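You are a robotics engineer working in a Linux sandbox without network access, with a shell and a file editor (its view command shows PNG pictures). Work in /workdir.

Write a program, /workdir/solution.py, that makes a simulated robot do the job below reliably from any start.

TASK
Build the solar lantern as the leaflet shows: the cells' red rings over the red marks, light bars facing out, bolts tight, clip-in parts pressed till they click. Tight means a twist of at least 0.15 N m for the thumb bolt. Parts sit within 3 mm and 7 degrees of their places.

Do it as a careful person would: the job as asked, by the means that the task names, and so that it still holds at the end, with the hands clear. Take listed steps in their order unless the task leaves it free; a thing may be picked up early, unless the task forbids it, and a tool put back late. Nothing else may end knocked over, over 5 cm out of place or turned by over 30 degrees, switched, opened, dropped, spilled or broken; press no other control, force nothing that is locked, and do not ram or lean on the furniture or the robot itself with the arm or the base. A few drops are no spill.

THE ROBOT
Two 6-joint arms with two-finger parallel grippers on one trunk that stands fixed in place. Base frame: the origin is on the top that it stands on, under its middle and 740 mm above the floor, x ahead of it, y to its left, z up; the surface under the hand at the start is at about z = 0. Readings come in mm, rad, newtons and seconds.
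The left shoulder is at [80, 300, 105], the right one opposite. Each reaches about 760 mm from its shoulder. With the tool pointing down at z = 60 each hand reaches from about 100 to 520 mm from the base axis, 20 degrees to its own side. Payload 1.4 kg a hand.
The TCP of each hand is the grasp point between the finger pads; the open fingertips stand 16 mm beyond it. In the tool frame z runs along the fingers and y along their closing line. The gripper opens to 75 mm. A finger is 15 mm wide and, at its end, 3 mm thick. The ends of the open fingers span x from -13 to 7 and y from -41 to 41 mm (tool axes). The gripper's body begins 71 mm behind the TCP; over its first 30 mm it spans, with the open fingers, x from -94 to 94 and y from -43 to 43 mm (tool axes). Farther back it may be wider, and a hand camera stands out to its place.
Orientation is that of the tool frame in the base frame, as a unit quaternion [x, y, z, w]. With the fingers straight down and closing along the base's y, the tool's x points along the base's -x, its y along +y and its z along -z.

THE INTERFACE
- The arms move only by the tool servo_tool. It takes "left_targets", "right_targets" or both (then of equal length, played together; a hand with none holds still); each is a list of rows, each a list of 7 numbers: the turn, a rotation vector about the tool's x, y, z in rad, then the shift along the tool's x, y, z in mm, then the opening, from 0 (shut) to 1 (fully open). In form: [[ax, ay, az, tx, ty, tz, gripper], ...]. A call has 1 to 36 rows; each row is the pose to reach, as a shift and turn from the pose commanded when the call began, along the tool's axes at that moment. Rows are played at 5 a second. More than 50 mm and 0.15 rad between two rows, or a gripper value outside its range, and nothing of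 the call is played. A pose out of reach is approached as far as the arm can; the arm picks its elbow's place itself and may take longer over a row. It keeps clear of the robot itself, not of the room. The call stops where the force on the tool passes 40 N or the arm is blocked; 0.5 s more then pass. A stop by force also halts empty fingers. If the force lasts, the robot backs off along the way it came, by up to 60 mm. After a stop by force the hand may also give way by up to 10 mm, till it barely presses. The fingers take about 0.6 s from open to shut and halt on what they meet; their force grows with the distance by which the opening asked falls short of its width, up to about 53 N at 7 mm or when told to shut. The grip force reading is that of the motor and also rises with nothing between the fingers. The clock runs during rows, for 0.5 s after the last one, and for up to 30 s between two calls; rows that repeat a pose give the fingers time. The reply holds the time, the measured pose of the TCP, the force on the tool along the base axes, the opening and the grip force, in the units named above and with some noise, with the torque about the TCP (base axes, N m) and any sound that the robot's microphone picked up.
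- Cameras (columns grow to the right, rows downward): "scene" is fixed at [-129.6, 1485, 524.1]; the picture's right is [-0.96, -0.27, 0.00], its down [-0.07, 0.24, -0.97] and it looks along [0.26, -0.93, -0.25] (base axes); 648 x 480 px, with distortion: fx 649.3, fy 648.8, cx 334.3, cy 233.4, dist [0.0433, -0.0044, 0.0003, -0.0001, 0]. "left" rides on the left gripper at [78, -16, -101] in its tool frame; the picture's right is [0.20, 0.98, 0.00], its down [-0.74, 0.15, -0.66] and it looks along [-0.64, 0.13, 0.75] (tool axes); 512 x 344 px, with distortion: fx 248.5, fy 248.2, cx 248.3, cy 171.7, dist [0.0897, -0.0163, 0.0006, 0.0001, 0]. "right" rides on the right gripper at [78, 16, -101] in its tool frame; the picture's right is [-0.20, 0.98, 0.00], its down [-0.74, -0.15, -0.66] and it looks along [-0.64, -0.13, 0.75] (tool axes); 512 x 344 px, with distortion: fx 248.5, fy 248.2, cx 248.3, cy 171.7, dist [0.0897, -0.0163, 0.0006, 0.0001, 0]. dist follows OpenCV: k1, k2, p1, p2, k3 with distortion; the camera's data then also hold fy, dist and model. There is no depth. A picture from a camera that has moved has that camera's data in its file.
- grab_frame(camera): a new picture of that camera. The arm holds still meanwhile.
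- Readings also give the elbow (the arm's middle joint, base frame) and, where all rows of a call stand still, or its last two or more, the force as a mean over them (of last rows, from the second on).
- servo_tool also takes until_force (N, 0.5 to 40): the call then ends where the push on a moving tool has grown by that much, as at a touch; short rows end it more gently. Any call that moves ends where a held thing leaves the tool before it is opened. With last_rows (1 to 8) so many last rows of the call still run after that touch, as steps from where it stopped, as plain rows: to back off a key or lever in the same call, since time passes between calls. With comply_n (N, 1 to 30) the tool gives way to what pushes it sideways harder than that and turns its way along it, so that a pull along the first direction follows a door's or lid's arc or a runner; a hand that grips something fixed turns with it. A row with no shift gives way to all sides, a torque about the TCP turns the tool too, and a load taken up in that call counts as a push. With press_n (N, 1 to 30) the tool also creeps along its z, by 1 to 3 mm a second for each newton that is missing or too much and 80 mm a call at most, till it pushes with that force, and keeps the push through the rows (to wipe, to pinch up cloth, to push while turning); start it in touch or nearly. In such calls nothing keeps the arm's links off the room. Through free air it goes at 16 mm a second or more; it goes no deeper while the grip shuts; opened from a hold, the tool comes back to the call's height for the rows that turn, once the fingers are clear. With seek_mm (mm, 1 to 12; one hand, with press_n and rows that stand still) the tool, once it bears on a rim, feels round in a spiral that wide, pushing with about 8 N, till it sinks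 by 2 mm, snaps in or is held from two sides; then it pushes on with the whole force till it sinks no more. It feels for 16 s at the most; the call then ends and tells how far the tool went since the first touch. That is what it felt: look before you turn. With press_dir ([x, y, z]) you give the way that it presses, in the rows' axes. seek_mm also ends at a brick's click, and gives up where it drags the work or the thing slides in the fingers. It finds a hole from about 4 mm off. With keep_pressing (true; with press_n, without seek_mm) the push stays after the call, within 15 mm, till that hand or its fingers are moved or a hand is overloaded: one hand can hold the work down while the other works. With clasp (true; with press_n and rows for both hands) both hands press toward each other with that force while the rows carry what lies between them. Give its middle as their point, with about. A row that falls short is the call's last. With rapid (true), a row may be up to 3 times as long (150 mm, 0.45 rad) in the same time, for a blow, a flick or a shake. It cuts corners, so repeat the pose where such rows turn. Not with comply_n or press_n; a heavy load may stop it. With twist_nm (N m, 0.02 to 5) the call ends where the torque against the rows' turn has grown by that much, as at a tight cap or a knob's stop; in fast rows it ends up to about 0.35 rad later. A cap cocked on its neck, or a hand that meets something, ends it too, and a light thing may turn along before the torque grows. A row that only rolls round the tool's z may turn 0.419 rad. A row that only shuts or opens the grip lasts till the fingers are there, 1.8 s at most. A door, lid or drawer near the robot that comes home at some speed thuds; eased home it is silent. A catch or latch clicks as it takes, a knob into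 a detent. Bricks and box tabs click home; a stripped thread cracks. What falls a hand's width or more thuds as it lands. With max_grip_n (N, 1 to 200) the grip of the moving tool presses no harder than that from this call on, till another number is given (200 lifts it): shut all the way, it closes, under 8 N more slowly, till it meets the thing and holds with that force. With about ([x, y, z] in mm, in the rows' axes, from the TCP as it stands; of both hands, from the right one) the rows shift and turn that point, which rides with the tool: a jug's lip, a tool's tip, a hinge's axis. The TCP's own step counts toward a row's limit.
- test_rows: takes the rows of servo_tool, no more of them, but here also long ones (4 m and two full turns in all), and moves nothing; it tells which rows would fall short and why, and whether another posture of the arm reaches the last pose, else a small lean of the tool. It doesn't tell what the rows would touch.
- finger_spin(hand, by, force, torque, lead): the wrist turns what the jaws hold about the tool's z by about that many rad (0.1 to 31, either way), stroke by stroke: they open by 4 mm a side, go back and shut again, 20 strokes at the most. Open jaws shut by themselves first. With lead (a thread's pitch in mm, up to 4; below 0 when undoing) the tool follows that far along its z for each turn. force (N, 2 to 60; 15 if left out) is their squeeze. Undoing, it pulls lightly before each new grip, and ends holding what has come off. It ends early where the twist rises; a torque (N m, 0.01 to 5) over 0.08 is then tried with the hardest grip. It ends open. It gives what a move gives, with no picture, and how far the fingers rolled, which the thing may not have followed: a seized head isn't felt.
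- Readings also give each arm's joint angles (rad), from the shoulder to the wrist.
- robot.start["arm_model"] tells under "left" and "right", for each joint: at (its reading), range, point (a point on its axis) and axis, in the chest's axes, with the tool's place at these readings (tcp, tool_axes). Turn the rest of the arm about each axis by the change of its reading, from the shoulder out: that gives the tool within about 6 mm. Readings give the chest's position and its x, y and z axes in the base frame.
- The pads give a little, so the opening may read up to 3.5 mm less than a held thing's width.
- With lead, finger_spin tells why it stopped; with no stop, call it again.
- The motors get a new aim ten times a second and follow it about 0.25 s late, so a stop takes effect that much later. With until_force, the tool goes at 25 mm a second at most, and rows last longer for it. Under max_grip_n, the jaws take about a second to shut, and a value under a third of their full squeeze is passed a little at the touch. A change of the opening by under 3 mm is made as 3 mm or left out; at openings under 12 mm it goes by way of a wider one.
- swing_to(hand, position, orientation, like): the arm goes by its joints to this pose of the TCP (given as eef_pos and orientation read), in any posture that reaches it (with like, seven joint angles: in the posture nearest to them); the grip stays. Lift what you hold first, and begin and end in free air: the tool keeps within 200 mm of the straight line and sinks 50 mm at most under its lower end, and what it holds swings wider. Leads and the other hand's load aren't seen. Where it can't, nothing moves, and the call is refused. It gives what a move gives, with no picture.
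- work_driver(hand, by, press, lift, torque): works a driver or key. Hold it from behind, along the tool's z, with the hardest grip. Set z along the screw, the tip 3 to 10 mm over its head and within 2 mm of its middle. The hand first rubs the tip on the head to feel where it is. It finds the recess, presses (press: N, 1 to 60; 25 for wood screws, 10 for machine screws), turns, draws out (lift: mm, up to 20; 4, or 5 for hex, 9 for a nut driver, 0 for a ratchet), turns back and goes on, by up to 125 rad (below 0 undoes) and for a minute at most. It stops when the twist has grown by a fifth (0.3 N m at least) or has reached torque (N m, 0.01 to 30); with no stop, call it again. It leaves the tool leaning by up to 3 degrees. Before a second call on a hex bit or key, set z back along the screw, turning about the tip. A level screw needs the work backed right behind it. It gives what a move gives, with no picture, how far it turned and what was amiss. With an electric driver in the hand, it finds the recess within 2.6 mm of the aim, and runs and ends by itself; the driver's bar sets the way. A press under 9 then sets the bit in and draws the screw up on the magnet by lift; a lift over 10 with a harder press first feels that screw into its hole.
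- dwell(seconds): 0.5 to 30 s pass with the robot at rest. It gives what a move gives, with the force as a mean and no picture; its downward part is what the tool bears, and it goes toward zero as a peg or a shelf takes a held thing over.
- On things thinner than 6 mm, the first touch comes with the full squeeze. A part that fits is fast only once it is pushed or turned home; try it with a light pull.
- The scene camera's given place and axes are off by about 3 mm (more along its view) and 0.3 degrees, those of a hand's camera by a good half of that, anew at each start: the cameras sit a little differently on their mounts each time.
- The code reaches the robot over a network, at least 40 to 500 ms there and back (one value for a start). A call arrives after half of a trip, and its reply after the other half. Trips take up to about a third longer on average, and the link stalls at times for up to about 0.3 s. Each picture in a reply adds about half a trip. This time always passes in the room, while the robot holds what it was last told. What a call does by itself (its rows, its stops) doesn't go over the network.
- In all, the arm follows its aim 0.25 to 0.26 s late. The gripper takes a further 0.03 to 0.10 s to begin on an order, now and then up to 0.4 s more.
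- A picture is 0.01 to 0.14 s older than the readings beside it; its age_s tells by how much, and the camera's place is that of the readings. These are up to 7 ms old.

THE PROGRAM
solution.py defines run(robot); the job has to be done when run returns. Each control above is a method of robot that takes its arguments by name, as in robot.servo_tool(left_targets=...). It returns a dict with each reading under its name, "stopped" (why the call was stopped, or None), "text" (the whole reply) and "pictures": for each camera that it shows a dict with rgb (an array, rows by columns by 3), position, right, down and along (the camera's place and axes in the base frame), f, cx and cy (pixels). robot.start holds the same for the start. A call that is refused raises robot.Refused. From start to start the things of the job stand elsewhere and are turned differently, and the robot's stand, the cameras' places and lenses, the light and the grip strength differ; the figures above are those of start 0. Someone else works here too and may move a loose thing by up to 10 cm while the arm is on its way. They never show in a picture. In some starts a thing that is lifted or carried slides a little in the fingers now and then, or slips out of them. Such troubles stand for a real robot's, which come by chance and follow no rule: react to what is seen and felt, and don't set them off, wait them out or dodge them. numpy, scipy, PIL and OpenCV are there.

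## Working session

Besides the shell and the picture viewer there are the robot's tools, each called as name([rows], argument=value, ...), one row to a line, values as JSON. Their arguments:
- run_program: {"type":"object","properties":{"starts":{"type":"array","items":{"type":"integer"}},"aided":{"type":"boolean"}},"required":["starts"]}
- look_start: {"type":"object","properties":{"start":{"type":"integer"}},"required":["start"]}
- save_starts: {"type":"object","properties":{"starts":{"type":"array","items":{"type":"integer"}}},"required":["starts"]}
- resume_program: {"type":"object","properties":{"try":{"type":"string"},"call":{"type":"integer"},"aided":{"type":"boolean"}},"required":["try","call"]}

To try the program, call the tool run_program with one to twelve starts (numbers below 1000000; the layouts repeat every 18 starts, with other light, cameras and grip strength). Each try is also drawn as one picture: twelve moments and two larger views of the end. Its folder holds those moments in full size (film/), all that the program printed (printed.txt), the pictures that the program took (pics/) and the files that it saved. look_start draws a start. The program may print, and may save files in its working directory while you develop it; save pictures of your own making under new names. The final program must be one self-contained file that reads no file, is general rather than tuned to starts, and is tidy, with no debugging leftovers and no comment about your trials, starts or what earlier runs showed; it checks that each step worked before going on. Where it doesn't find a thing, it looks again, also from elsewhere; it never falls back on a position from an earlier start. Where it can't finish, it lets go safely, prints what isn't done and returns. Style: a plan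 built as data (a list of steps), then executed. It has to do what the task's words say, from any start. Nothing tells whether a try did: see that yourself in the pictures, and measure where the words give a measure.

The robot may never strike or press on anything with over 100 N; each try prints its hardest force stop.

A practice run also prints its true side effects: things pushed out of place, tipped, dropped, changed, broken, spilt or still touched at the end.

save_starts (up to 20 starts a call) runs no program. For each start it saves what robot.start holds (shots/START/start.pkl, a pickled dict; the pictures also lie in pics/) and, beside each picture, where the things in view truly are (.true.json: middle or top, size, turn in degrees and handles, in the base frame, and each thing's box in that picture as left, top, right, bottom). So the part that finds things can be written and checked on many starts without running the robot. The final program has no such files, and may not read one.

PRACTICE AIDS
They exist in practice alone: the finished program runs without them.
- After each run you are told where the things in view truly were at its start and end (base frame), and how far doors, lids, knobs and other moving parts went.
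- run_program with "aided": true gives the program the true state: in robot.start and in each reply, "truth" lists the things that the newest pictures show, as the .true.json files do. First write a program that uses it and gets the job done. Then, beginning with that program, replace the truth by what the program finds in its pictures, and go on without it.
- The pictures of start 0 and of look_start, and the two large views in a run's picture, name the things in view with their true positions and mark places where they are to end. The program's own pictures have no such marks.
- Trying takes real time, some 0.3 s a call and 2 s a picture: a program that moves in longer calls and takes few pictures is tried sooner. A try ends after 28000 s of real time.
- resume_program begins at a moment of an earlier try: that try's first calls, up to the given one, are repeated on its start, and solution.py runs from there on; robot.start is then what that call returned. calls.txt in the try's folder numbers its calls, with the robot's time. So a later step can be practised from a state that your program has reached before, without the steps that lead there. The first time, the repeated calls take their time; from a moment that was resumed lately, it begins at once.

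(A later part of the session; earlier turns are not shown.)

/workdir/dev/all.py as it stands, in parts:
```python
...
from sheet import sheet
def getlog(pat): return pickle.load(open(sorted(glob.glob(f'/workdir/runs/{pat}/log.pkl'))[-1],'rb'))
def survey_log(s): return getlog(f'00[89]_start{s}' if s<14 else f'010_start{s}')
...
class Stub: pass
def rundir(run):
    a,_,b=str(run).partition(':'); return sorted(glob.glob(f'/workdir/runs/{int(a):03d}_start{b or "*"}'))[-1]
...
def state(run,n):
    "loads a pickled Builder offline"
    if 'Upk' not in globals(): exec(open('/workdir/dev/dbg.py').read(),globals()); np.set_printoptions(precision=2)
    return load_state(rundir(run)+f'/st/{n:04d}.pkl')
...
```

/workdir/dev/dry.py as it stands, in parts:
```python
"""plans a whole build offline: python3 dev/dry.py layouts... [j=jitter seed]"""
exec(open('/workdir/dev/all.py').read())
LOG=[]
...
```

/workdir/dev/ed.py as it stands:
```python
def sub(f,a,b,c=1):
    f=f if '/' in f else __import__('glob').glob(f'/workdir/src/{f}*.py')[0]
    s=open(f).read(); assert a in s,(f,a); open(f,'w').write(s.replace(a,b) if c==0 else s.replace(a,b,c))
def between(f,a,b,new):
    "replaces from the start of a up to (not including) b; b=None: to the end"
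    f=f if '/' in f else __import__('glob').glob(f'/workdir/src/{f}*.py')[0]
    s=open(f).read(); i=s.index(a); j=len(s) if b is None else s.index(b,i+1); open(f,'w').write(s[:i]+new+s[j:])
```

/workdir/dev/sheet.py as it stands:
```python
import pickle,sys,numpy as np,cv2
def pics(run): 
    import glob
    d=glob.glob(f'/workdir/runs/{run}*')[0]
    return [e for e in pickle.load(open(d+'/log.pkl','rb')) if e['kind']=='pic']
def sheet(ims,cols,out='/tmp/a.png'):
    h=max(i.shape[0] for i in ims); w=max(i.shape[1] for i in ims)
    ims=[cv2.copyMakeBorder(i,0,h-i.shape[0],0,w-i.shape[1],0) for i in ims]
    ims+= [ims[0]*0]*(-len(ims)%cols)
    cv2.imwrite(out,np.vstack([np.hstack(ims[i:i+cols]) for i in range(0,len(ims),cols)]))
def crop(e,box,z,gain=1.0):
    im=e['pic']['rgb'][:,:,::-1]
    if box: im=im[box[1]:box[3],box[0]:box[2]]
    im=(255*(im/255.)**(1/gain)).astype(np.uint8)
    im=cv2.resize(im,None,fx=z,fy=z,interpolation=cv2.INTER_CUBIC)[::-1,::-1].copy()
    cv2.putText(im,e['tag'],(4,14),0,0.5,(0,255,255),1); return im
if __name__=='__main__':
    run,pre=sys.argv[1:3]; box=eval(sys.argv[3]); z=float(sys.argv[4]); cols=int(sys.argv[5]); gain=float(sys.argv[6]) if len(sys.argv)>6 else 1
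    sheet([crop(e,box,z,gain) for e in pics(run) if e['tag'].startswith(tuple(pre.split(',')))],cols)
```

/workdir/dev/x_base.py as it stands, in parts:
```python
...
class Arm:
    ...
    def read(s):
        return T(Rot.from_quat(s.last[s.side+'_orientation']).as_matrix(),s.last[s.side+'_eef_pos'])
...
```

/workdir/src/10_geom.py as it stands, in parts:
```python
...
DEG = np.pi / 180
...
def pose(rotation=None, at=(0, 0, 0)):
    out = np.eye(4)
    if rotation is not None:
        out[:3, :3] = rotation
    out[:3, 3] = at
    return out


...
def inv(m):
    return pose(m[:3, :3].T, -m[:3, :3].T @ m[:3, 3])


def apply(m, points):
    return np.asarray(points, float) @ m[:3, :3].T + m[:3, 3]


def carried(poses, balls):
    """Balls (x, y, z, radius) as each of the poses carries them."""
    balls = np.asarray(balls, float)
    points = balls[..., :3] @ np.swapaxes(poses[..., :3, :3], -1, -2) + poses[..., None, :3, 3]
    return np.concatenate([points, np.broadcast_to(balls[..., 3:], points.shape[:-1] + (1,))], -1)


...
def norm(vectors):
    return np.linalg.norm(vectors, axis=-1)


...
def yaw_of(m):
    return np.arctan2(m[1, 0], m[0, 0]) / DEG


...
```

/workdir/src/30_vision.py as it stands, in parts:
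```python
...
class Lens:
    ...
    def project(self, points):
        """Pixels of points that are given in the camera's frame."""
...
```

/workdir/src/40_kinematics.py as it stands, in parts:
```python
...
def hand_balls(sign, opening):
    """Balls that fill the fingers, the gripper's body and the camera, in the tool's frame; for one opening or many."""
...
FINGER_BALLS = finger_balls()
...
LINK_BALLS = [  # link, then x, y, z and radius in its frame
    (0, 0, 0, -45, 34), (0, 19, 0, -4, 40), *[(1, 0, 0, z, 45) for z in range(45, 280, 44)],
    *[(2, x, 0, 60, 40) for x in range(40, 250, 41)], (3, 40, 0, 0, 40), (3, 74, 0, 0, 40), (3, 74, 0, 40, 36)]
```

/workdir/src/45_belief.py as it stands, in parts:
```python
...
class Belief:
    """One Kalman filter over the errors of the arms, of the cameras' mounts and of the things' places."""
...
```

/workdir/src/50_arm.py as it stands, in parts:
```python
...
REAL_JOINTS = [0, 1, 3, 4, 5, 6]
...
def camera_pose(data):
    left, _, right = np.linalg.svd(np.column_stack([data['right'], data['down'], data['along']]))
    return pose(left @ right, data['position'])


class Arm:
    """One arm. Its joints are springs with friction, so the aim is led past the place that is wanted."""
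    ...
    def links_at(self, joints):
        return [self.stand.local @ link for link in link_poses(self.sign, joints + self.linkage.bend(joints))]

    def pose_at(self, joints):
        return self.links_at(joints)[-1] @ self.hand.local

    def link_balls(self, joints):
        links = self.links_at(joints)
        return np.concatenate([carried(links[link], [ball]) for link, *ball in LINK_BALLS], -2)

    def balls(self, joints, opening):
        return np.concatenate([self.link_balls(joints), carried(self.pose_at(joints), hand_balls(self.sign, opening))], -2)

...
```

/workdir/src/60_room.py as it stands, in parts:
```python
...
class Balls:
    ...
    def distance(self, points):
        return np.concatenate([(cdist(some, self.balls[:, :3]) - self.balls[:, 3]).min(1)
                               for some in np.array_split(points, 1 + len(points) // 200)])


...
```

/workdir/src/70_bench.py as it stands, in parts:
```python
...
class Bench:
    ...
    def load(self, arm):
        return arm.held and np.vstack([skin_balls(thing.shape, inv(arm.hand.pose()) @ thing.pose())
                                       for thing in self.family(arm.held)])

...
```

View /tmp/a.png

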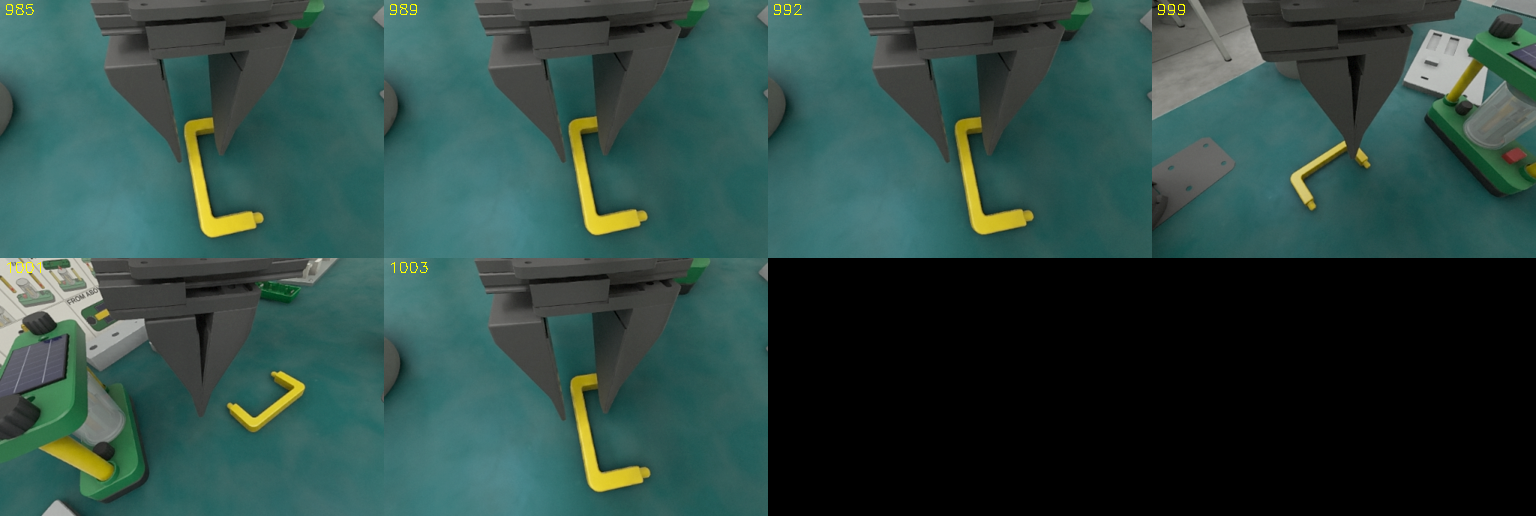

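```bash
cd /workdir && cat > /tmp/t.py <<'EOF'
exec(open('/workdir/dev/all.py').read())
b=state('37:64',989); arm=b.arms[1]
log=pickle.load(open(rundir('37:64')+'/log.pkl','rb'))
for c,name,kw,r in log:
    if c in(986,987,995):
        q=np.array(r['right_joint angles'])[REAL_JOINTS]
        print(c,r['text'][-300:].replace('\n',' | '))
        L=arm.links_at(q); print([l[:3,3].round() for l in L])
        B=arm.link_balls(q)
        room=b.room()
        for k,ball in enumerate(B):
            g=[(round(float(t.shape.distance(apply(inv(t.pose()),ball[None,:3]))[0]-ball[3])),t.kind) for t in b.things if t.known]
            if k>7: print(k,LINK_BALLS[k][0],ball.round(),min(g),'trunk',round(norm(ball[:2])-ball[3]-58),'clutter',room.clutter.distance(ball[None,:3]).round()-ball[3])
        H=carried(arm.pose_at(q),hand_balls(1,28)); H=H[2*len(FINGER_BALLS):]
        print('hand body trunk',(norm(H[:,:2])-H[:,3]-58).min(), H[np.argmin(norm(H[:,:2])-H[:,3])])
        print(arm.pose_at(q).round(2))
EOF
python3 /tmp/t.py; ls runs/037_start64/film
```

```text
986 r_width: 28.1 | right_grip_force: 0.0 | right_joint angles: [1.117, 0.291, 0.0, 1.92, 1.21, 1.646, -0.199] | right_elbow: [101.9, -213.9, 358.1] | right joints allow a turn about the tool's z of: [2.269, -1.92] | chest position: [0.1, 0.0, 105.0] | chest axes: [[1.0, 0.0, 0.0], [0.0, 1.0, 0.0], [0.0, 0.0, 1.0]]
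[array([  65., -299.,  104.]), array([  74., -281.,  104.]), array([ 106., -211.,  357.]), array([208.,  -3., 259.]), array([199., -23., 188.]), array([199., -23., 188.]), array([ 178., -114.,   44.])]
8 2 [ 135. -150.  381.   40.] (285, 'roof') trunk 104 clutter [234.]
9 2 [ 150. -121.  357.   40.] (245, 'roof') trunk 94 clutter [245.]
10 2 [164. -91. 332.  40.] (206, 'roof') trunk 90 clutter [258.]
11 2 [179. -62. 308.  40.] (168, 'bolt') trunk 91 clutter [241.]
12 2 [193. -32. 283.  40.] (129, 'bolt') trunk 98 clutter [226.]
13 2 [208.  -3. 259.  40.] (91, 'bolt') trunk 110 clutter [216.]
14 3 [203. -14. 220.  40.] (66, 'roof') trunk 105 clutter [185.]
15 3 [199. -23. 188.  40.] (49, 'roof') trunk 102 clutter [161.]
16 3 [215.  11. 176.  36.] (19, 'roof') trunk 122 clutter [172.]
hand body trunk 90.19255977096819 [168.01 -32.51 108.07  22.93]
[[  -0.21   -0.97   -0.07  177.85]
 [  -0.93    0.23   -0.3  -113.82]
 [   0.31    0.     -0.95   42.65]
 [   0.      0.      0.      1.  ]]
987 1.119, 0.279, 0.0, 1.96, 1.126, 1.646, -0.199] | right_elbow: [101.2, -216.2, 358.9] | right joints allow a turn about the tool's z of: [2.269, -1.92] | the right forearm leant on something, up to 10 N | chest position: [0.1, 0.0, 105.0] | chest axes: [[1.0, 0.0, 0.0001], [0.0, 1.0, 0.0], [-0.0001, 0.0, 1.0]]
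[array([  65., -299.,  104.]), array([  74., -281.,  104.]), array([ 104., -214.,  358.]), array([205.,  -8., 253.]), array([197., -25., 181.]), array([197., -25., 181.]), array([ 180., -108.,   32.])]
8 2 [ 134. -152.  380.   40.] (286, 'roof') trunk 105 clutter [233.]
9 2 [ 148. -123.  355.   40.] (246, 'roof') trunk 95 clutter [244.]
10 2 [162. -94. 329.  40.] (206, 'roof') trunk 90 clutter [257.]
11 2 [176. -66. 304.  40.] (167, 'roof') trunk 90 clutter [238.]
12 2 [191. -37. 278.  40.] (129, 'bolt') trunk 96 clutter [221.]
13 2 [205.  -8. 253.  40.] (90, 'bolt') trunk 107 clutter [209.]
14 3 [201. -17. 214.  40.] (64, 'roof') trunk 103 clutter [179.]
15 3 [197. -25. 181.  40.] (47, 'roof') trunk 101 clutter [156.]
16 3 [214.  10. 171.  36.] (17, 'roof') trunk 121 clutter [168.]
hand body trunk 90.35313145118297 [168.62 -30.08 100.28  22.93]
[[  -0.22   -0.97   -0.05  180.29]
 [  -0.94    0.22   -0.25 -108.02]
 [   0.26   -0.01   -0.97   31.15]
 [   0.      0.      0.      1.  ]]
995 : [1.127, 0.26, 0.0, 2.0, 1.105, 1.658, -0.187] | right_elbow: [97.9, -220.0, 360.1] | right joints allow a turn about the tool's z of: [2.269, -1.92] | the right forearm leant on something, up to 12 N | chest position: [0.1, 0.0, 105.0] | chest axes: [[1.0, 0.0, 0.0001], [0.0, 1.0, 0.0], [-0.0001, 0.0, 1.0]]
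[array([  65., -299.,  104.]), array([  74., -281.,  104.]), array([ 101., -218.,  359.]), array([199., -13., 250.]), array([192., -30., 178.]), array([192., -30., 178.]), array([ 177., -114.,   29.])]
8 2 [ 131. -156.  380.   40.] (289, 'roof') trunk 105 clutter [231.]
9 2 [ 144. -127.  354.   40.] (249, 'roof') trunk 94 clutter [242.]
10 2 [158. -99. 328.  40.] (209, 'roof') trunk 88 clutter [254.]
11 2 [172. -70. 302.  40.] (169, 'roof') trunk 88 clutter [234.]
12 2 [186. -42. 276.  40.] (130, 'roof') trunk 92 clutter [216.]
13 2 [199. -13. 250.  40.] (91, 'bolt') trunk 102 clutter [203.]
14 3 [195. -22. 211.  40.] (66, 'roof') trunk 99 clutter [173.]
15 3 [192. -30. 178.  40.] (52, 'roof') trunk 96 clutter [150.]
16 3 [209.   5. 168.  36.] (20, 'roof') trunk 115 clutter [162.]
hand body trunk 87.44436437858943 [164.51 -35.88  96.51  22.93]
[[  -0.22   -0.97   -0.03  177.05]
 [  -0.94    0.22   -0.26 -114.19]
 [   0.26   -0.03   -0.97   27.97]
 [   0.      0.      0.      1.  ]]
00_0s.png
01_49s.png
02_153s.png
03_249s.png
04_353s.png
05_569s.png
06_799s.png
07_1170s.png
08_1366s.png
09_1686s.png
10_1973s.png
11_2366s.png
```

View /workdir/start0/pics/000_scene.png

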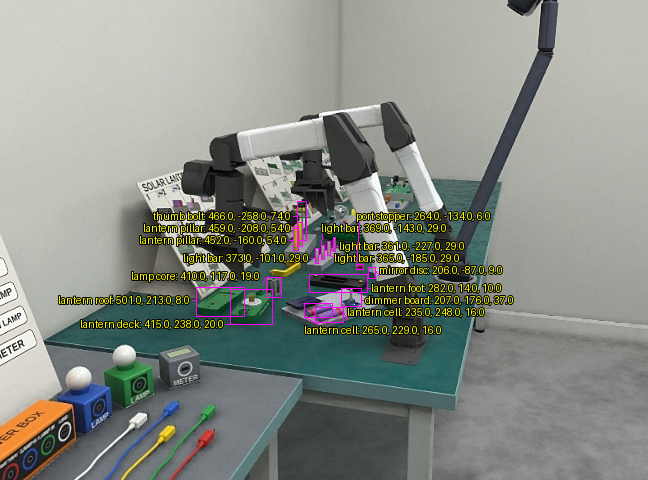

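```bash
cd /workdir && cat > /tmp/t.py <<'EOF'
exec(open('/workdir/dev/all.py').read())
ims=[]
for f in sorted(glob.glob('/workdir/shots/*/start.pkl'))[:4]:
    R=Stub(); R.start=pickle.load(open(f,'rb')); a=Arm(R,Belief(),[],'left'); d=R.start['pictures']['scene']; lens=Lens(d); cam=camera_pose(d)
    L=a.links_at(a.joints); c=lens.project(apply(inv(cam),L[4][:3,3])); z=6; h=62
    M=np.array([[z,0,z*(h-c[0])],[0,z,z*(h-c[1])]])
    im=cv2.warpAffine((255*(np.asarray(d['rgb'])[...,::-1]/255)**0.5).astype(np.uint8),M,(2*h*z,2*h*z),flags=cv2.INTER_CUBIC)
    B=a.balls(a.joints,75); B=np.vstack([B[:len(LINK_BALLS)],B[len(LINK_BALLS)+2*len(FINGER_BALLS):]])
    for ball in B:
        p=apply(inv(cam),ball[:3]); q=lens.project(p)@M[:,:2].T+M[:,2]
        cv2.circle(im,tuple(int(v) for v in q),int(ball[3]*lens.focal[0]/p[2]*z),(255,0,255),1)
    print(f,cam[:3,3],L[3].round(2),L[4][:3,3],p[2]/lens.focal[0]/z)
    ims.append(im)
sheet(ims[:2],2)
EOF
python3 /tmp/t.py | head -12
```

```text
/workdir/shots/0/start.pkl [-129.6 1485.   524.1] [[ -0.02   0.01   1.   441.65]
 [  0.     1.    -0.01 296.8 ]
 [ -1.     0.    -0.02 362.91]
 [  0.     0.     0.     1.  ]] [440.45 296.81 288.92] 0.33666362232656416
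/workdir/shots/1/start.pkl [-531.6 -887.4  390.5] [[ -0.01   0.01   1.   442.22]
 [  0.     1.    -0.01 297.13]
 [ -1.     0.    -0.01 361.25]
 [  0.     0.     0.     1.  ]] [441.39 297.14 287.26] 0.3669397163209038
/workdir/shots/10/start.pkl [-51.8 861.5 342.6] [[ -0.01   0.01   1.   442.49]
 [  0.     1.    -0.01 296.86]
 [ -1.     0.    -0.01 361.42]
 [  0.     0.     0.     1.  ]] [441.8  296.87 287.43] 0.17368483507918767
```

View /tmp/a.png

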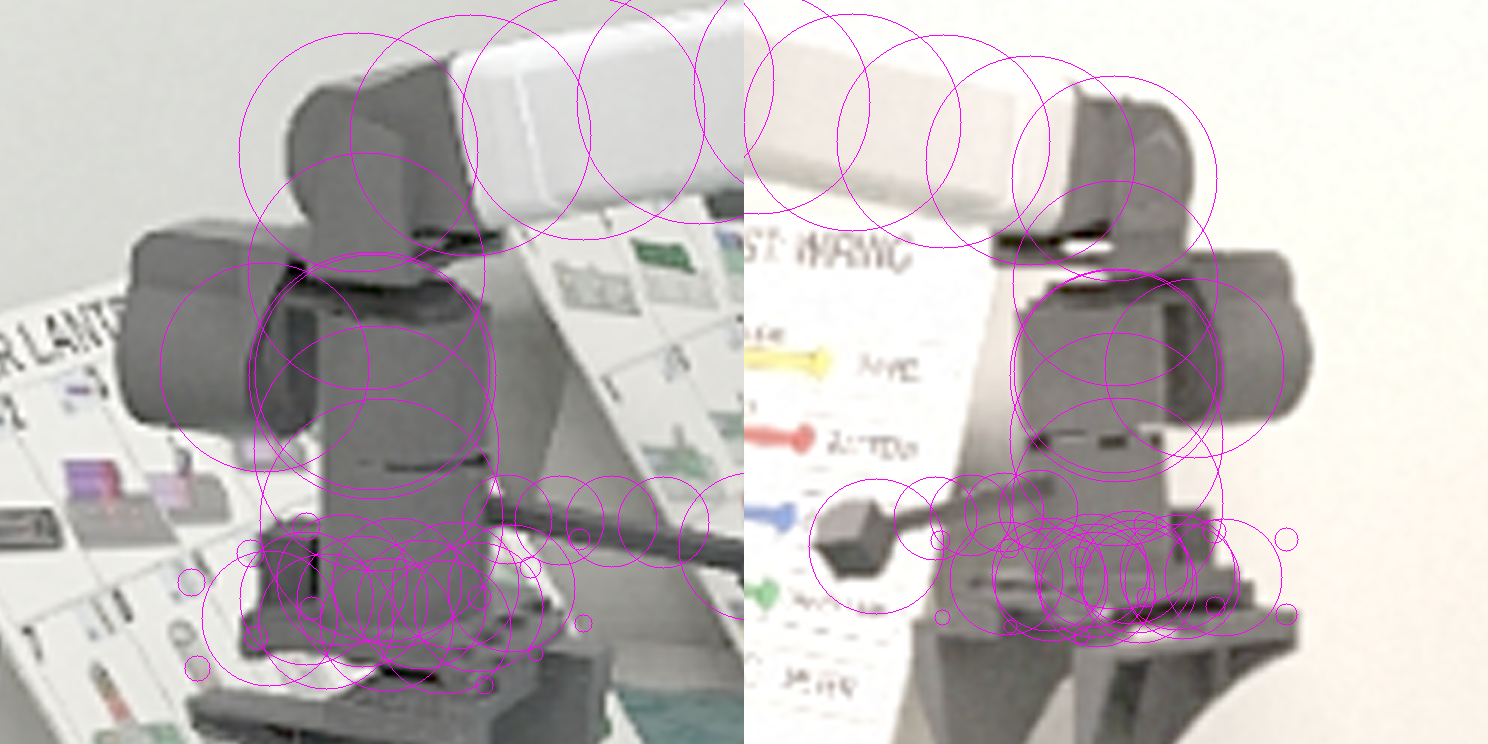

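```bash
cd /workdir && python3 - <<'EOF'
exec(open('dev/ed.py').read())
sub('40',"(3, 74, 0, 40, 40), (3, 74, 0, 0, 40)" if 0 else "(3, 74, 0, 0, 40), (3, 74, 0, 40, 36)]","(3, 74, 0, 0, 40), (3, 70, 0, 58, 44)]")
EOF
cat > /tmp/t.py <<'EOF'
exec(open('/workdir/dev/all.py').read())
run,a,b,side=sys.argv[1],int(sys.argv[2]),int(sys.argv[3]),sys.argv[4]
log=pickle.load(open(rundir(run)+'/log.pkl','rb'))
for c,name,kw,r in log:
    T=[(x['centre'],x['yaw']) for x in r.get('truth') or [] if 'bolt' in x['name'] or 'foot' in x['name']]
    if a<=c<=b and name!='grab_frame':
        R=Rotation.from_quat(r[side+'_orientation']).as_matrix(); t=kw.get(side+'_targets')
        print(c,name,len(t) if t else '',np.round(t[-1][2]/DEG,1) if t else '','| yaw',round(yaw_of(pose(R)),1),r[side+'_eef_pos'],'tq',r[side+'_torque'][2],'F',r[side+'_contact_force'],'w',r[side+'_gripper_width'],r[side+'_grip_force'],r['stopped'] and 'STOP',T)
    elif a<=c<=b and T: print(c,T)
EOF
python3 /tmp/t.py 37:62 800 934 right | cut -c1-210
```

```text
800 [([259.0, -117.0, 10.0], -40.0)]
801 servo_tool 2 0.8 | yaw -41.1 [216.9, -73.1, 154.6] tq 0.0 F [-0.8, 0.7, 1.3] w 31.0 0.1 None [([259.0, -117.0, 10.0], -40.0)]
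802 servo_tool 4 0.0 | yaw -41.2 [216.8, -73.8, 152.9] tq -0.02 F [-0.4, 1.9, 3.4] w 20.7 9.5 None [([259.0, -117.0, 10.0], -40.0)]
803 servo_tool 24 160.3 | yaw 159.4 [211.5, -77.0, 152.2] tq 0.1 F [0.5, 3.3, 2.6] w 20.9 10.7 None [([259.0, -117.0, 10.0], -40.0)]
804 servo_tool 4 0.0 | yaw 158.7 [211.7, -77.9, 152.2] tq 0.03 F [0.0, 0.7, 2.7] w 30.8 0.1 None [([259.0, -117.0, 10.0], -40.0)]
805 servo_tool 24 -160.9 | yaw -41.1 [216.1, -73.0, 154.2] tq 0.02 F [1.8, 1.9, 1.5] w 30.8 0.1 None [([259.0, -117.0, 10.0], -40.0)]
806 [([259.0, -117.0, 10.0], -40.0)]
807 servo_tool 2 0.6 | yaw -41.1 [214.4, -72.6, 154.3] tq 0.08 F [0.3, -0.9, -0.6] w 30.8 0.0 None [([259.0, -117.0, 10.0], -40.0)]
808 servo_tool 4 0.0 | yaw -41.2 [214.7, -72.8, 154.3] tq -0.05 F [0.6, 1.0, 0.5] w 20.9 15.0 None [([259.0, -117.0, 10.0], -40.0)]
809 servo_tool 24 160.4 | yaw -52.9 [216.1, -72.9, 153.8] tq -0.03 F [-0.4, 0.1, 1.2] w 20.7 14.4 STOP [([259.0, -117.0, 10.0], -40.0)]
810 servo_tool 4 0.0 | yaw -52.8 [216.2, -72.8, 153.8] tq 0.0 F [0.1, -1.1, 0.1] w 30.6 0.1 None [([259.0, -117.0, 10.0], -40.0)]
811 swing_to   | yaw -52.7 [216.0, -72.7, 153.8] tq -0.01 F [-0.2, -0.2, -0.5] w 30.6 0.0 None [([259.0, -117.0, 10.0], -40.0)]
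812 servo_tool 9 45.2 | yaw -97.5 [218.0, -73.9, 154.3] tq 0.02 F [-0.8, -0.4, -1.0] w 30.6 0.1 None [([259.0, -117.0, 10.0], -40.0)]
813 [([259.0, -117.0, 10.0], -40.0)]
814 servo_tool 2 -0.7 | yaw -97.3 [219.1, -74.9, 156.0] tq -0.02 F [-0.3, -0.4, -0.8] w 30.6 0.1 None [([259.0, -117.0, 10.0], -40.0)]
815 servo_tool 4 0.0 | yaw -97.4 [217.8, -74.7, 155.8] tq -0.08 F [-1.4, -2.0, -0.3] w 20.5 40.5 None [([259.0, -117.0, 10.0], -41.0)]
816 servo_tool 6 2.5 | yaw -98.5 [218.2, -74.2, 155.8] tq 0.12 F [-0.2, 0.6, -0.4] w 20.5 40.8 None [([259.0, -117.0, 10.0], -41.0)]
817 servo_tool 6 1.0 | yaw -99.4 [218.1, -74.3, 155.6] tq 0.13 F [0.2, 1.7, 1.6] w 20.5 40.4 None [([259.0, -117.0, 10.0], -41.0)]
818 servo_tool 6 1.1 | yaw -100.6 [218.1, -74.5, 155.5] tq 0.13 F [-1.1, -1.0, 2.8] w 20.5 40.4 None [([259.0, -117.0, 10.0], -41.0)]
819 servo_tool 6 1.2 | yaw -101.8 [217.9, -74.3, 155.3] tq 0.11 F [0.2, -0.6, 4.6] w 20.2 38.8 None [([259.0, -117.0, 10.0], -41.0)]
820 servo_tool 6 1.3 | yaw -103.1 [217.9, -74.5, 155.3] tq 0.06 F [-0.9, -0.3, 6.9] w 20.2 38.6 None [([259.0, -117.0, 10.0], -41.0)]
821 servo_tool 6 1.1 | yaw -104.9 [217.9, -74.6, 155.1] tq 0.03 F [-0.3, 0.4, 8.7] w 20.2 39.3 None [([259.0, -117.0, 10.0], -41.0)]
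822 servo_tool 6 1.8 | yaw -106.4 [217.8, -74.7, 154.9] tq 0.09 F [-1.3, 1.0, 9.6] w 20.2 37.9 None [([259.0, -117.0, 10.0], -41.0)]
823 servo_tool 6 1.6 | yaw -107.9 [218.1, -75.1, 154.6] tq 0.1 F [-0.5, 1.0, 9.7] w 20.2 38.2 None [([259.0, -117.0, 10.0], -41.0)]
824 servo_tool 2 -1.1 | yaw -107.7 [218.1, -75.1, 155.1] tq 0.03 F [0.7, 0.8, 3.4] w 20.2 38.1 None [([259.0, -117.0, 10.0], -41.0)]
825 servo_tool 4 0.0 | yaw -107.7 [217.7, -74.8, 155.0] tq 0.04 F [0.1, -1.1, 0.4] w 31.2 0.0 None [([259.0, -117.0, 10.0], -41.0)]
826 servo_tool 11 -67.1 | yaw -41.2 [217.1, -73.2, 155.2] tq -0.06 F [0.7, 1.5, 0.8] w 31.2 0.0 None [([259.0, -117.0, 10.0], -41.0)]
827 [([259.0, -117.0, 10.0], -41.0)]
828 servo_tool 4 0.0 | yaw -40.7 [216.4, -72.5, 155.7] tq -0.02 F [1.0, 1.6, 0.9] w 20.9 14.6 None [([259.0, -117.0, 10.0], -41.0)]
829 servo_tool 24 160.9 | yaw -53.9 [217.3, -72.9, 155.0] tq -0.04 F [0.3, 0.4, 0.4] w 20.7 13.6 STOP [([259.0, -117.0, 10.0], -41.0)]
830 servo_tool 4 0.0 | yaw -53.9 [217.2, -72.8, 155.0] tq -0.02 F [-0.2, 0.3, 0.6] w 30.6 0.0 None [([259.0, -117.0, 10.0], -41.0)]
831 swing_to   | yaw -53.9 [217.2, -72.8, 155.0] tq 0.02 F [-0.7, -0.7, 0.2] w 30.6 0.0 None [([259.0, -117.0, 10.0], -41.0)]
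832 servo_tool 7 44.0 | yaw -97.5 [217.5, -76.4, 155.2] tq 0.06 F [-1.4, -2.2, -0.3] w 30.6 0.1 None [([259.0, -117.0, 10.0], -41.0)]
833 [([259.0, -117.0, 10.0], -41.0)]
834 servo_tool 2 -0.6 | yaw -97.5 [220.0, -76.5, 155.7] tq -0.01 F [-1.5, -1.5, -0.9] w 30.6 0.1 None [([259.0, -117.0, 10.0], -41.0)]
835 servo_tool 4 0.0 | yaw -97.6 [218.7, -75.7, 156.3] tq 0.02 F [-2.8, -1.1, 0.2] w 20.7 40.8 None [([260.0, -116.0, 10.0], -41.0)]
836 servo_tool 6 2.7 | yaw -98.6 [218.6, -75.9, 156.2] tq 0.17 F [-0.5, 1.5, 0.2] w 20.7 40.8 None [([260.0, -116.0, 10.0], -41.0)]
837 servo_tool 6 1.0 | yaw -99.5 [218.4, -76.0, 156.1] tq 0.1 F [-0.4, 1.0, 1.0] w 20.5 40.1 None [([260.0, -116.0, 10.0], -41.0)]
838 servo_tool 6 0.9 | yaw -100.9 [218.2, -75.8, 155.9] tq 0.11 F [0.6, -0.5, 3.4] w 20.5 40.0 None [([260.0, -116.0, 10.0], -41.0)]
839 servo_tool 6 1.4 | yaw -102.0 [218.0, -76.0, 155.5] tq 0.08 F [-1.4, 0.0, 5.7] w 20.5 39.5 None [([260.0, -116.0, 10.0], -41.0)]
840 servo_tool 6 1.1 | yaw -103.5 [217.8, -76.0, 155.3] tq 0.1 F [-0.8, -0.1, 7.3] w 20.2 38.9 None [([260.0, -116.0, 10.0], -41.0)]
841 servo_tool 6 1.4 | yaw -104.7 [217.9, -76.0, 155.1] tq 0.07 F [-2.3, 0.2, 7.9] w 20.2 38.9 None [([260.0, -116.0, 10.0], -41.0)]
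842 servo_tool 6 1.3 | yaw -106.2 [217.8, -75.9, 155.1] tq 0.11 F [-0.6, 1.0, 8.5] w 20.2 38.8 None [([260.0, -116.0, 10.0], -41.0)]
843 servo_tool 6 1.4 | yaw -107.2 [217.6, -75.9, 154.8] tq 0.15 F [-0.7, 0.3, 7.7] w 20.2 38.5 None [([260.0, -116.0, 10.0], -41.0)]
844 servo_tool 2 -1.5 | yaw -107.2 [217.9, -75.8, 155.5] tq 0.0 F [0.1, 1.2, 0.8] w 20.2 38.9 None [([260.0, -116.0, 10.0], -41.0)]
845 servo_tool 4 0.0 | yaw -107.2 [217.9, -75.7, 155.4] tq -0.01 F [-0.8, -0.7, -0.5] w 31.2 0.0 None [([260.0, -116.0, 10.0], -41.0)]
846 servo_tool 11 -66.5 | yaw -40.9 [216.8, -73.7, 156.7] tq -0.04 F [0.8, -0.5, -0.4] w 31.2 0.1 None [([260.0, -116.0, 10.0], -41.0)]
847 [([260.0, -116.0, 10.0], -41.0)]
848 servo_tool 2 0.7 | yaw -41.2 [215.9, -72.3, 155.7] tq 0.07 F [-0.5, -1.3, -0.8] w 31.2 0.0 None [([260.0, -116.0, 10.0], -41.0)]
849 servo_tool 4 0.0 | yaw -41.2 [216.5, -71.3, 154.9] tq -0.02 F [0.2, 0.3, 1.1] w 20.9 9.9 None [([260.0, -116.0, 10.0], -41.0)]
850 servo_tool 24 160.3 | yaw 159.1 [214.9, -76.3, 152.4] tq 0.09 F [1.3, 1.3, 2.2] w 20.9 8.6 None [([260.0, -116.0, 10.0], -41.0)]
851 servo_tool 4 0.0 | yaw 158.3 [215.2, -77.9, 152.5] tq 0.05 F [0.5, 2.4, 1.6] w 30.8 0.1 None [([260.0, -116.0, 10.0], -41.0)]
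852 servo_tool 17 -104.9 | yaw -97.4 [216.9, -73.4, 154.9] tq -0.03 F [1.9, 3.1, 1.9] w 30.8 0.0 None [([260.0, -116.0, 10.0], -41.0)]
853 [([260.0, -116.0, 10.0], -41.0)]
854 servo_tool 2 0.5 | yaw -96.9 [218.0, -75.8, 155.2] tq -0.06 F [0.8, 2.1, 1.0] w 30.8 0.1 None [([260.0, -116.0, 10.0], -41.0)]
855 servo_tool 4 0.0 | yaw -97.1 [218.0, -76.1, 155.1] tq -0.03 F [0.0, 0.4, 0.1] w 20.7 40.3 None [([259.0, -116.0, 10.0], -41.0)]
856 servo_tool 6 2.5 | yaw -98.1 [218.3, -76.1, 155.0] tq 0.19 F [0.5, 1.4, 2.2] w 20.7 40.8 None [([259.0, -116.0, 10.0], -41.0)]
857 servo_tool 6 1.0 | yaw -99.1 [218.2, -76.1, 154.9] tq 0.17 F [-0.8, -0.3, 0.7] w 20.7 40.7 None [([259.0, -116.0, 10.0], -41.0)]
858 servo_tool 6 1.0 | yaw -99.8 [218.2, -76.0, 154.7] tq 0.18 F [-1.3, -0.7, 1.0] w 20.7 40.4 None [([259.0, -116.0, 10.0], -41.0)]
859 servo_tool 6 0.8 | yaw -100.6 [218.2, -76.0, 154.3] tq 0.16 F [-1.0, 0.1, 5.5] w 20.7 40.2 None [([259.0, -116.0, 10.0], -41.0)]
860 servo_tool 6 0.8 | yaw -101.6 [218.0, -75.8, 154.1] tq 0.14 F [-2.3, -0.1, 5.7] w 20.5 40.1 None [([259.0, -116.0, 10.0], -41.0)]
861 servo_tool 6 1.0 | yaw -102.8 [217.9, -75.7, 153.9] tq 0.12 F [-0.6, -1.7, 8.5] w 20.5 39.8 None [([259.0, -116.0, 10.0], -41.0)]
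862 servo_tool 6 1.2 | yaw -104.1 [217.8, -75.9, 153.8] tq 0.1 F [-1.5, -1.6, 8.4] w 20.5 39.3 None [([259.0, -116.0, 10.0], -41.0)]
863 servo_tool 6 1.3 | yaw -105.4 [217.7, -75.8, 153.8] tq 0.1 F [-2.5, -1.3, 6.7] w 20.2 38.4 None [([259.0, -116.0, 10.0], -41.0)]
864 servo_tool 2 -1.3 | yaw -105.3 [217.7, -75.6, 154.2] tq 0.0 F [-0.7, -0.9, 0.9] w 20.2 38.8 None [([259.0, -116.0, 10.0], -41.0)]
865 servo_tool 4 0.0 | yaw -105.3 [217.6, -75.5, 154.2] tq -0.01 F [-0.4, -1.1, -0.4] w 31.2 0.0 None [([259.0, -116.0, 10.0], -41.0)]
866 servo_tool 11 -64.6 | yaw -41.2 [218.4, -72.9, 156.0] tq -0.03 F [2.4, 1.3, 1.1] w 31.2 0.0 None [([259.0, -116.0, 10.0], -41.0)]
867 [([259.0, -116.0, 10.0], -41.0)]
868 servo_tool 2 0.5 | yaw -41.2 [215.9, -73.3, 155.1] tq 0.04 F [2.2, 2.6, 1.6] w 31.2 0.1 None [([259.0, -116.0, 10.0], -41.0)]
869 servo_tool 4 0.0 | yaw -41.1 [216.5, -71.8, 155.6] tq 0.01 F [0.8, 0.9, 1.4] w 20.9 10.1 None [([259.0, -116.0, 10.0], -41.0)]
870 servo_tool 24 160.3 | yaw 159.0 [214.8, -76.2, 152.3] tq 0.06 F [0.7, 2.3, 3.1] w 20.9 8.5 None [([259.0, -116.0, 10.0], -41.0)]
871 servo_tool 4 0.0 | yaw 158.7 [214.5, -77.3, 152.3] tq 0.02 F [0.9, 1.1, 1.6] w 30.8 0.1 None [([259.0, -116.0, 10.0], -41.0)]
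872 servo_tool 23 -160.9 | yaw -41.0 [215.6, -72.4, 156.3] tq -0.01 F [0.5, 0.0, 0.0] w 30.8 0.0 None [([259.0, -116.0, 10.0], -41.0)]
873 [([259.0, -116.0, 10.0], -41.0)]
874 servo_tool 2 0.8 | yaw -41.2 [218.7, -73.3, 155.5] tq 0.05 F [-0.6, -2.4, -1.2] w 30.8 0.0 None [([259.0, -116.0, 10.0], -41.0)]
875 servo_tool 4 0.0 | yaw -41.1 [219.0, -73.2, 155.7] tq -0.01 F [-0.9, -0.6, 0.4] w 20.9 11.6 None [([259.0, -116.0, 10.0], -41.0)]
876 servo_tool 24 160.1 | yaw 158.9 [214.8, -76.2, 152.5] tq 0.07 F [0.7, 1.8, 2.6] w 20.7 10.4 None [([259.0, -116.0, 10.0], -41.0)]
877 servo_tool 4 0.0 | yaw 158.5 [215.4, -77.2, 152.3] tq 0.03 F [1.7, 1.2, 3.2] w 30.8 0.1 None [([259.0, -116.0, 10.0], -41.0)]
878 servo_tool 24 -160.8 | yaw -41.0 [216.6, -71.4, 154.5] tq -0.03 F [0.0, 0.3, -0.1] w 30.8 0.1 None [([259.0, -116.0, 10.0], -41.0)]
879 [([259.0, -116.0, 10.0], -41.0)]
880 servo_tool 2 0.7 | yaw -41.2 [217.7, -73.2, 156.6] tq -0.03 F [-1.1, -1.3, -1.7] w 30.8 0.1 None [([259.0, -116.0, 10.0], -41.0)]
881 servo_tool 4 0.0 | yaw -41.2 [218.4, -72.7, 156.9] tq 0.03 F [0.0, 0.5, 0.6] w 20.9 12.4 None [([259.0, -116.0, 10.0], -41.0)]
882 servo_tool 24 160.1 | yaw -149.0 [217.1, -75.2, 152.3] tq -0.08 F [-1.6, 0.8, 0.0] w 20.9 12.0 STOP [([259.0, -116.0, 10.0], -41.0)]
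883 servo_tool 4 0.0 | yaw -148.6 [217.0, -75.2, 152.4] tq -0.03 F [-0.2, -1.0, 0.2] w 30.8 0.1 None [([259.0, -116.0, 10.0], -41.0)]
884 swing_to   | yaw -148.7 [217.0, -75.2, 152.4] tq 0.0 F [1.2, -0.6, 0.7] w 30.8 0.1 None [([259.0, -116.0, 10.0], -41.0)]
885 servo_tool 10 -51.5 | yaw -97.5 [218.6, -74.1, 154.8] tq -0.02 F [1.0, 1.3, 1.5] w 30.8 0.1 None [([259.0, -116.0, 10.0], -41.0)]
886 [([259.0, -116.0, 10.0], -41.0)]
887 servo_tool 2 0.5 | yaw -97.6 [217.4, -74.9, 156.1] tq -0.01 F [0.7, 2.4, 0.9] w 30.8 0.1 None [([259.0, -116.0, 10.0], -41.0)]
888 servo_tool 4 0.0 | yaw -97.3 [217.7, -75.7, 156.1] tq 0.03 F [-0.2, 0.3, 0.2] w 20.7 39.9 None [([259.0, -116.0, 10.0], -41.0)]
889 servo_tool 6 2.6 | yaw -98.2 [218.0, -75.9, 156.0] tq 0.24 F [0.1, 0.8, 0.4] w 20.7 40.4 None [([259.0, -116.0, 10.0], -41.0)]
890 servo_tool 6 0.9 | yaw -99.1 [218.0, -76.1, 155.9] tq 0.21 F [-0.4, -0.3, 1.4] w 20.7 40.2 None [([259.0, -116.0, 10.0], -41.0)]
891 servo_tool 6 0.9 | yaw -99.8 [217.9, -76.1, 155.7] tq 0.17 F [0.8, 0.6, 3.8] w 20.7 40.1 None [([259.0, -116.0, 10.0], -41.0)]
892 servo_tool 6 0.8 | yaw -100.7 [217.7, -76.2, 155.6] tq 0.15 F [0.5, 1.2, 6.4] w 20.7 40.5 None [([259.0, -116.0, 10.0], -41.0)]
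893 servo_tool 6 0.9 | yaw -101.8 [217.5, -76.0, 155.3] tq 0.17 F [-1.0, 0.7, 8.1] w 20.7 40.7 None [([259.0, -116.0, 10.0], -41.0)]
894 servo_tool 6 0.9 | yaw -103.0 [217.3, -76.0, 155.1] tq 0.13 F [-1.0, -0.5, 8.1] w 20.5 40.5 None [([259.0, -116.0, 10.0], -41.0)]
895 servo_tool 6 1.1 | yaw -104.4 [217.4, -76.3, 154.9] tq 0.14 F [-1.5, 1.1, 9.0] w 20.5 39.9 None [([259.0, -116.0, 10.0], -41.0)]
896 servo_tool 6 1.5 | yaw -105.4 [217.3, -76.2, 154.8] tq 0.12 F [-0.4, -1.1, 9.7] w 20.5 39.7 None [([259.0, -116.0, 10.0], -41.0)]
897 servo_tool 2 -1.5 | yaw -105.4 [217.5, -76.3, 155.3] tq 0.0 F [-1.3, -1.6, -1.1] w 20.5 39.5 None [([259.0, -116.0, 10.0], -41.0)]
898 servo_tool 4 0.0 | yaw -105.4 [217.5, -76.3, 155.3] tq -0.01 F [-1.7, -2.1, -1.1] w 31.5 0.1 None [([259.0, -116.0, 10.0], -41.0)]
899 servo_tool 11 -64.5 | yaw -41.0 [217.4, -71.5, 155.8] tq -0.01 F [0.9, 2.5, 1.6] w 31.5 0.1 None [([259.0, -116.0, 10.0], -41.0)]
900 [([259.0, -116.0, 10.0], -41.0)]
901 servo_tool 2 0.7 | yaw -41.2 [217.8, -71.8, 156.4] tq 0.01 F [0.6, 0.9, 0.9] w 31.5 0.1 None [([259.0, -116.0, 10.0], -41.0)]
902 servo_tool 4 0.0 | yaw -41.5 [217.5, -72.2, 156.2] tq -0.03 F [0.8, 1.4, 1.3] w 20.9 9.5 None [([259.0, -116.0, 10.0], -41.0)]
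903 servo_tool 24 160.1 | yaw -57.9 [217.7, -72.3, 154.8] tq -0.08 F [-1.1, 0.7, 1.2] w 20.7 16.3 STOP [([259.0, -116.0, 10.0], -41.0)]
904 servo_tool 4 0.0 | yaw -57.7 [217.6, -72.2, 154.8] tq -0.06 F [0.3, 0.0, -0.6] w 30.6 0.1 None [([259.0, -116.0, 10.0], -41.0)]
905 swing_to   | yaw -57.8 [217.6, -72.2, 154.8] tq 0.01 F [0.4, 0.8, -0.5] w 30.6 0.1 None [([259.0, -116.0, 10.0], -41.0)]
906 servo_tool 8 40.3 | yaw -97.6 [217.9, -75.5, 155.7] tq 0.07 F [-1.6, -3.6, -2.7] w 30.6 0.1 None [([259.0, -116.0, 10.0], -41.0)]
907 [([259.0, -116.0, 10.0], -41.0)]
908 servo_tool 2 -0.6 | yaw -97.5 [218.6, -75.6, 156.2] tq 0.03 F [-0.7, 0.0, -1.8] w 30.6 0.1 None [([259.0, -116.0, 10.0], -41.0)]
909 servo_tool 4 0.0 | yaw -97.6 [218.1, -75.4, 156.1] tq 0.01 F [-2.7, -3.0, -0.2] w 20.7 40.3 None [([259.0, -116.0, 10.0], -41.0)]
910 servo_tool 6 2.6 | yaw -98.5 [218.1, -75.7, 156.1] tq 0.23 F [-0.1, 1.8, 0.6] w 20.7 40.4 None [([259.0, -116.0, 10.0], -41.0)]
911 servo_tool 6 0.7 | yaw -99.1 [218.2, -75.9, 156.0] tq 0.19 F [0.2, 1.4, 2.2] w 20.7 39.9 None [([259.0, -116.0, 10.0], -41.0)]
912 servo_tool 6 0.7 | yaw -99.8 [217.9, -75.9, 155.8] tq 0.19 F [-0.8, -1.1, 2.1] w 20.7 40.2 None [([259.0, -116.0, 10.0], -41.0)]
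913 servo_tool 6 0.8 | yaw -100.7 [217.7, -75.8, 155.6] tq 0.21 F [0.0, 0.9, 5.9] w 20.7 41.0 None [([259.0, -116.0, 10.0], -41.0)]
914 servo_tool 6 0.8 | yaw -101.5 [217.6, -75.8, 155.5] tq 0.16 F [-0.6, 1.0, 6.9] w 20.7 40.6 None [([259.0, -116.0, 10.0], -41.0)]
915 servo_tool 6 0.8 | yaw -102.4 [217.5, -75.9, 155.3] tq 0.13 F [-0.2, 0.7, 9.9] w 20.7 40.9 None [([259.0, -116.0, 10.0], -41.0)]
916 servo_tool 6 0.9 | yaw -103.6 [217.7, -75.8, 155.0] tq 0.1 F [0.5, 0.0, 9.9] w 20.5 40.5 None [([259.0, -116.0, 10.0], -41.0)]
917 servo_tool 6 1.3 | yaw -105.0 [217.7, -75.9, 154.9] tq 0.14 F [-0.1, -1.2, 7.5] w 20.5 40.3 None [([259.0, -116.0, 10.0], -41.0)]
918 servo_tool 2 -1.2 | yaw -104.8 [217.0, -75.2, 155.5] tq -0.02 F [-1.0, -1.2, 1.0] w 20.5 39.6 None [([259.0, -116.0, 10.0], -41.0)]
919 servo_tool 4 0.0 | yaw -105.1 [216.9, -75.2, 155.5] tq 0.01 F [-1.2, -1.2, -0.1] w 30.6 0.0 None [([259.0, -116.0, 10.0], -41.0)]
920 servo_tool 11 -64.0 | yaw -41.5 [217.8, -71.6, 156.5] tq -0.03 F [1.4, 2.1, 1.7] w 30.6 0.1 None [([259.0, -116.0, 10.0], -41.0)]
921 [([259.0, -116.0, 10.0], -41.0)]
922 servo_tool 4 0.0 | yaw -41.1 [217.5, -72.4, 156.1] tq -0.09 F [1.3, 1.5, 0.8] w 20.9 12.6 None [([259.0, -116.0, 10.0], -41.0)]
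923 servo_tool 24 160.7 | yaw -149.7 [216.2, -75.7, 153.2] tq -0.05 F [-0.4, -0.8, 0.0] w 20.7 11.4 STOP [([259.0, -116.0, 10.0], -41.0)]
924 servo_tool 4 0.0 | yaw -149.6 [216.1, -75.6, 153.2] tq -0.03 F [-1.3, -1.7, -1.0] w 30.8 0.0 None [([259.0, -116.0, 10.0], -41.0)]
925 swing_to   | yaw -149.7 [216.1, -75.5, 153.3] tq 0.01 F [0.8, 0.7, -0.4] w 30.8 0.0 None [([259.0, -116.0, 10.0], -41.0)]
926 servo_tool 10 -52.6 | yaw -97.1 [216.4, -74.4, 155.1] tq -0.05 F [1.3, 1.3, 1.1] w 30.8 0.1 None [([259.0, -116.0, 10.0], -41.0)]
927 [([259.0, -116.0, 10.0], -41.0)]
928 servo_tool 2 0.7 | yaw -97.3 [218.4, -76.0, 155.9] tq -0.05 F [0.9, 1.7, 0.9] w 30.8 0.0 None [([259.0, -116.0, 10.0], -41.0)]
929 servo_tool 4 0.0 | yaw -97.3 [217.9, -76.0, 156.0] tq -0.01 F [-0.5, 1.0, 0.0] w 20.7 40.5 None [([259.0, -116.0, 10.0], -41.0)]
930 servo_tool 6 2.5 | yaw -97.7 [217.9, -76.1, 155.9] tq 0.21 F [0.3, 2.6, 2.9] w 20.7 40.5 None [([259.0, -116.0, 10.0], -41.0)]
931 servo_tool 6 0.5 | yaw -98.3 [217.9, -76.2, 155.7] tq 0.2 F [-0.8, 0.9, 2.4] w 20.7 40.7 None [([259.0, -116.0, 10.0], -41.0)]
932 servo_tool 2 -1.9 | yaw -98.2 [217.1, -75.9, 156.1] tq 0.07 F [-0.7, -0.4, 0.1] w 20.7 40.9 None [([259.0, -116.0, 10.0], -41.0)]
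933 servo_tool 1 -0.2 | yaw -98.0 [216.8, -75.6, 156.1] tq 0.01 F [0.9, 0.2, 1.3] w 20.7 40.4 None [([259.0, -116.0, 10.0], -41.0)]
934 servo_tool 4 0.0 | yaw -98.0 [217.0, -75.8, 156.1] tq 0.01 F [1.2, 0.0, 1.3] w 33.7 0.1 None [([259.0, -116.0, 10.0], -41.0)]
```

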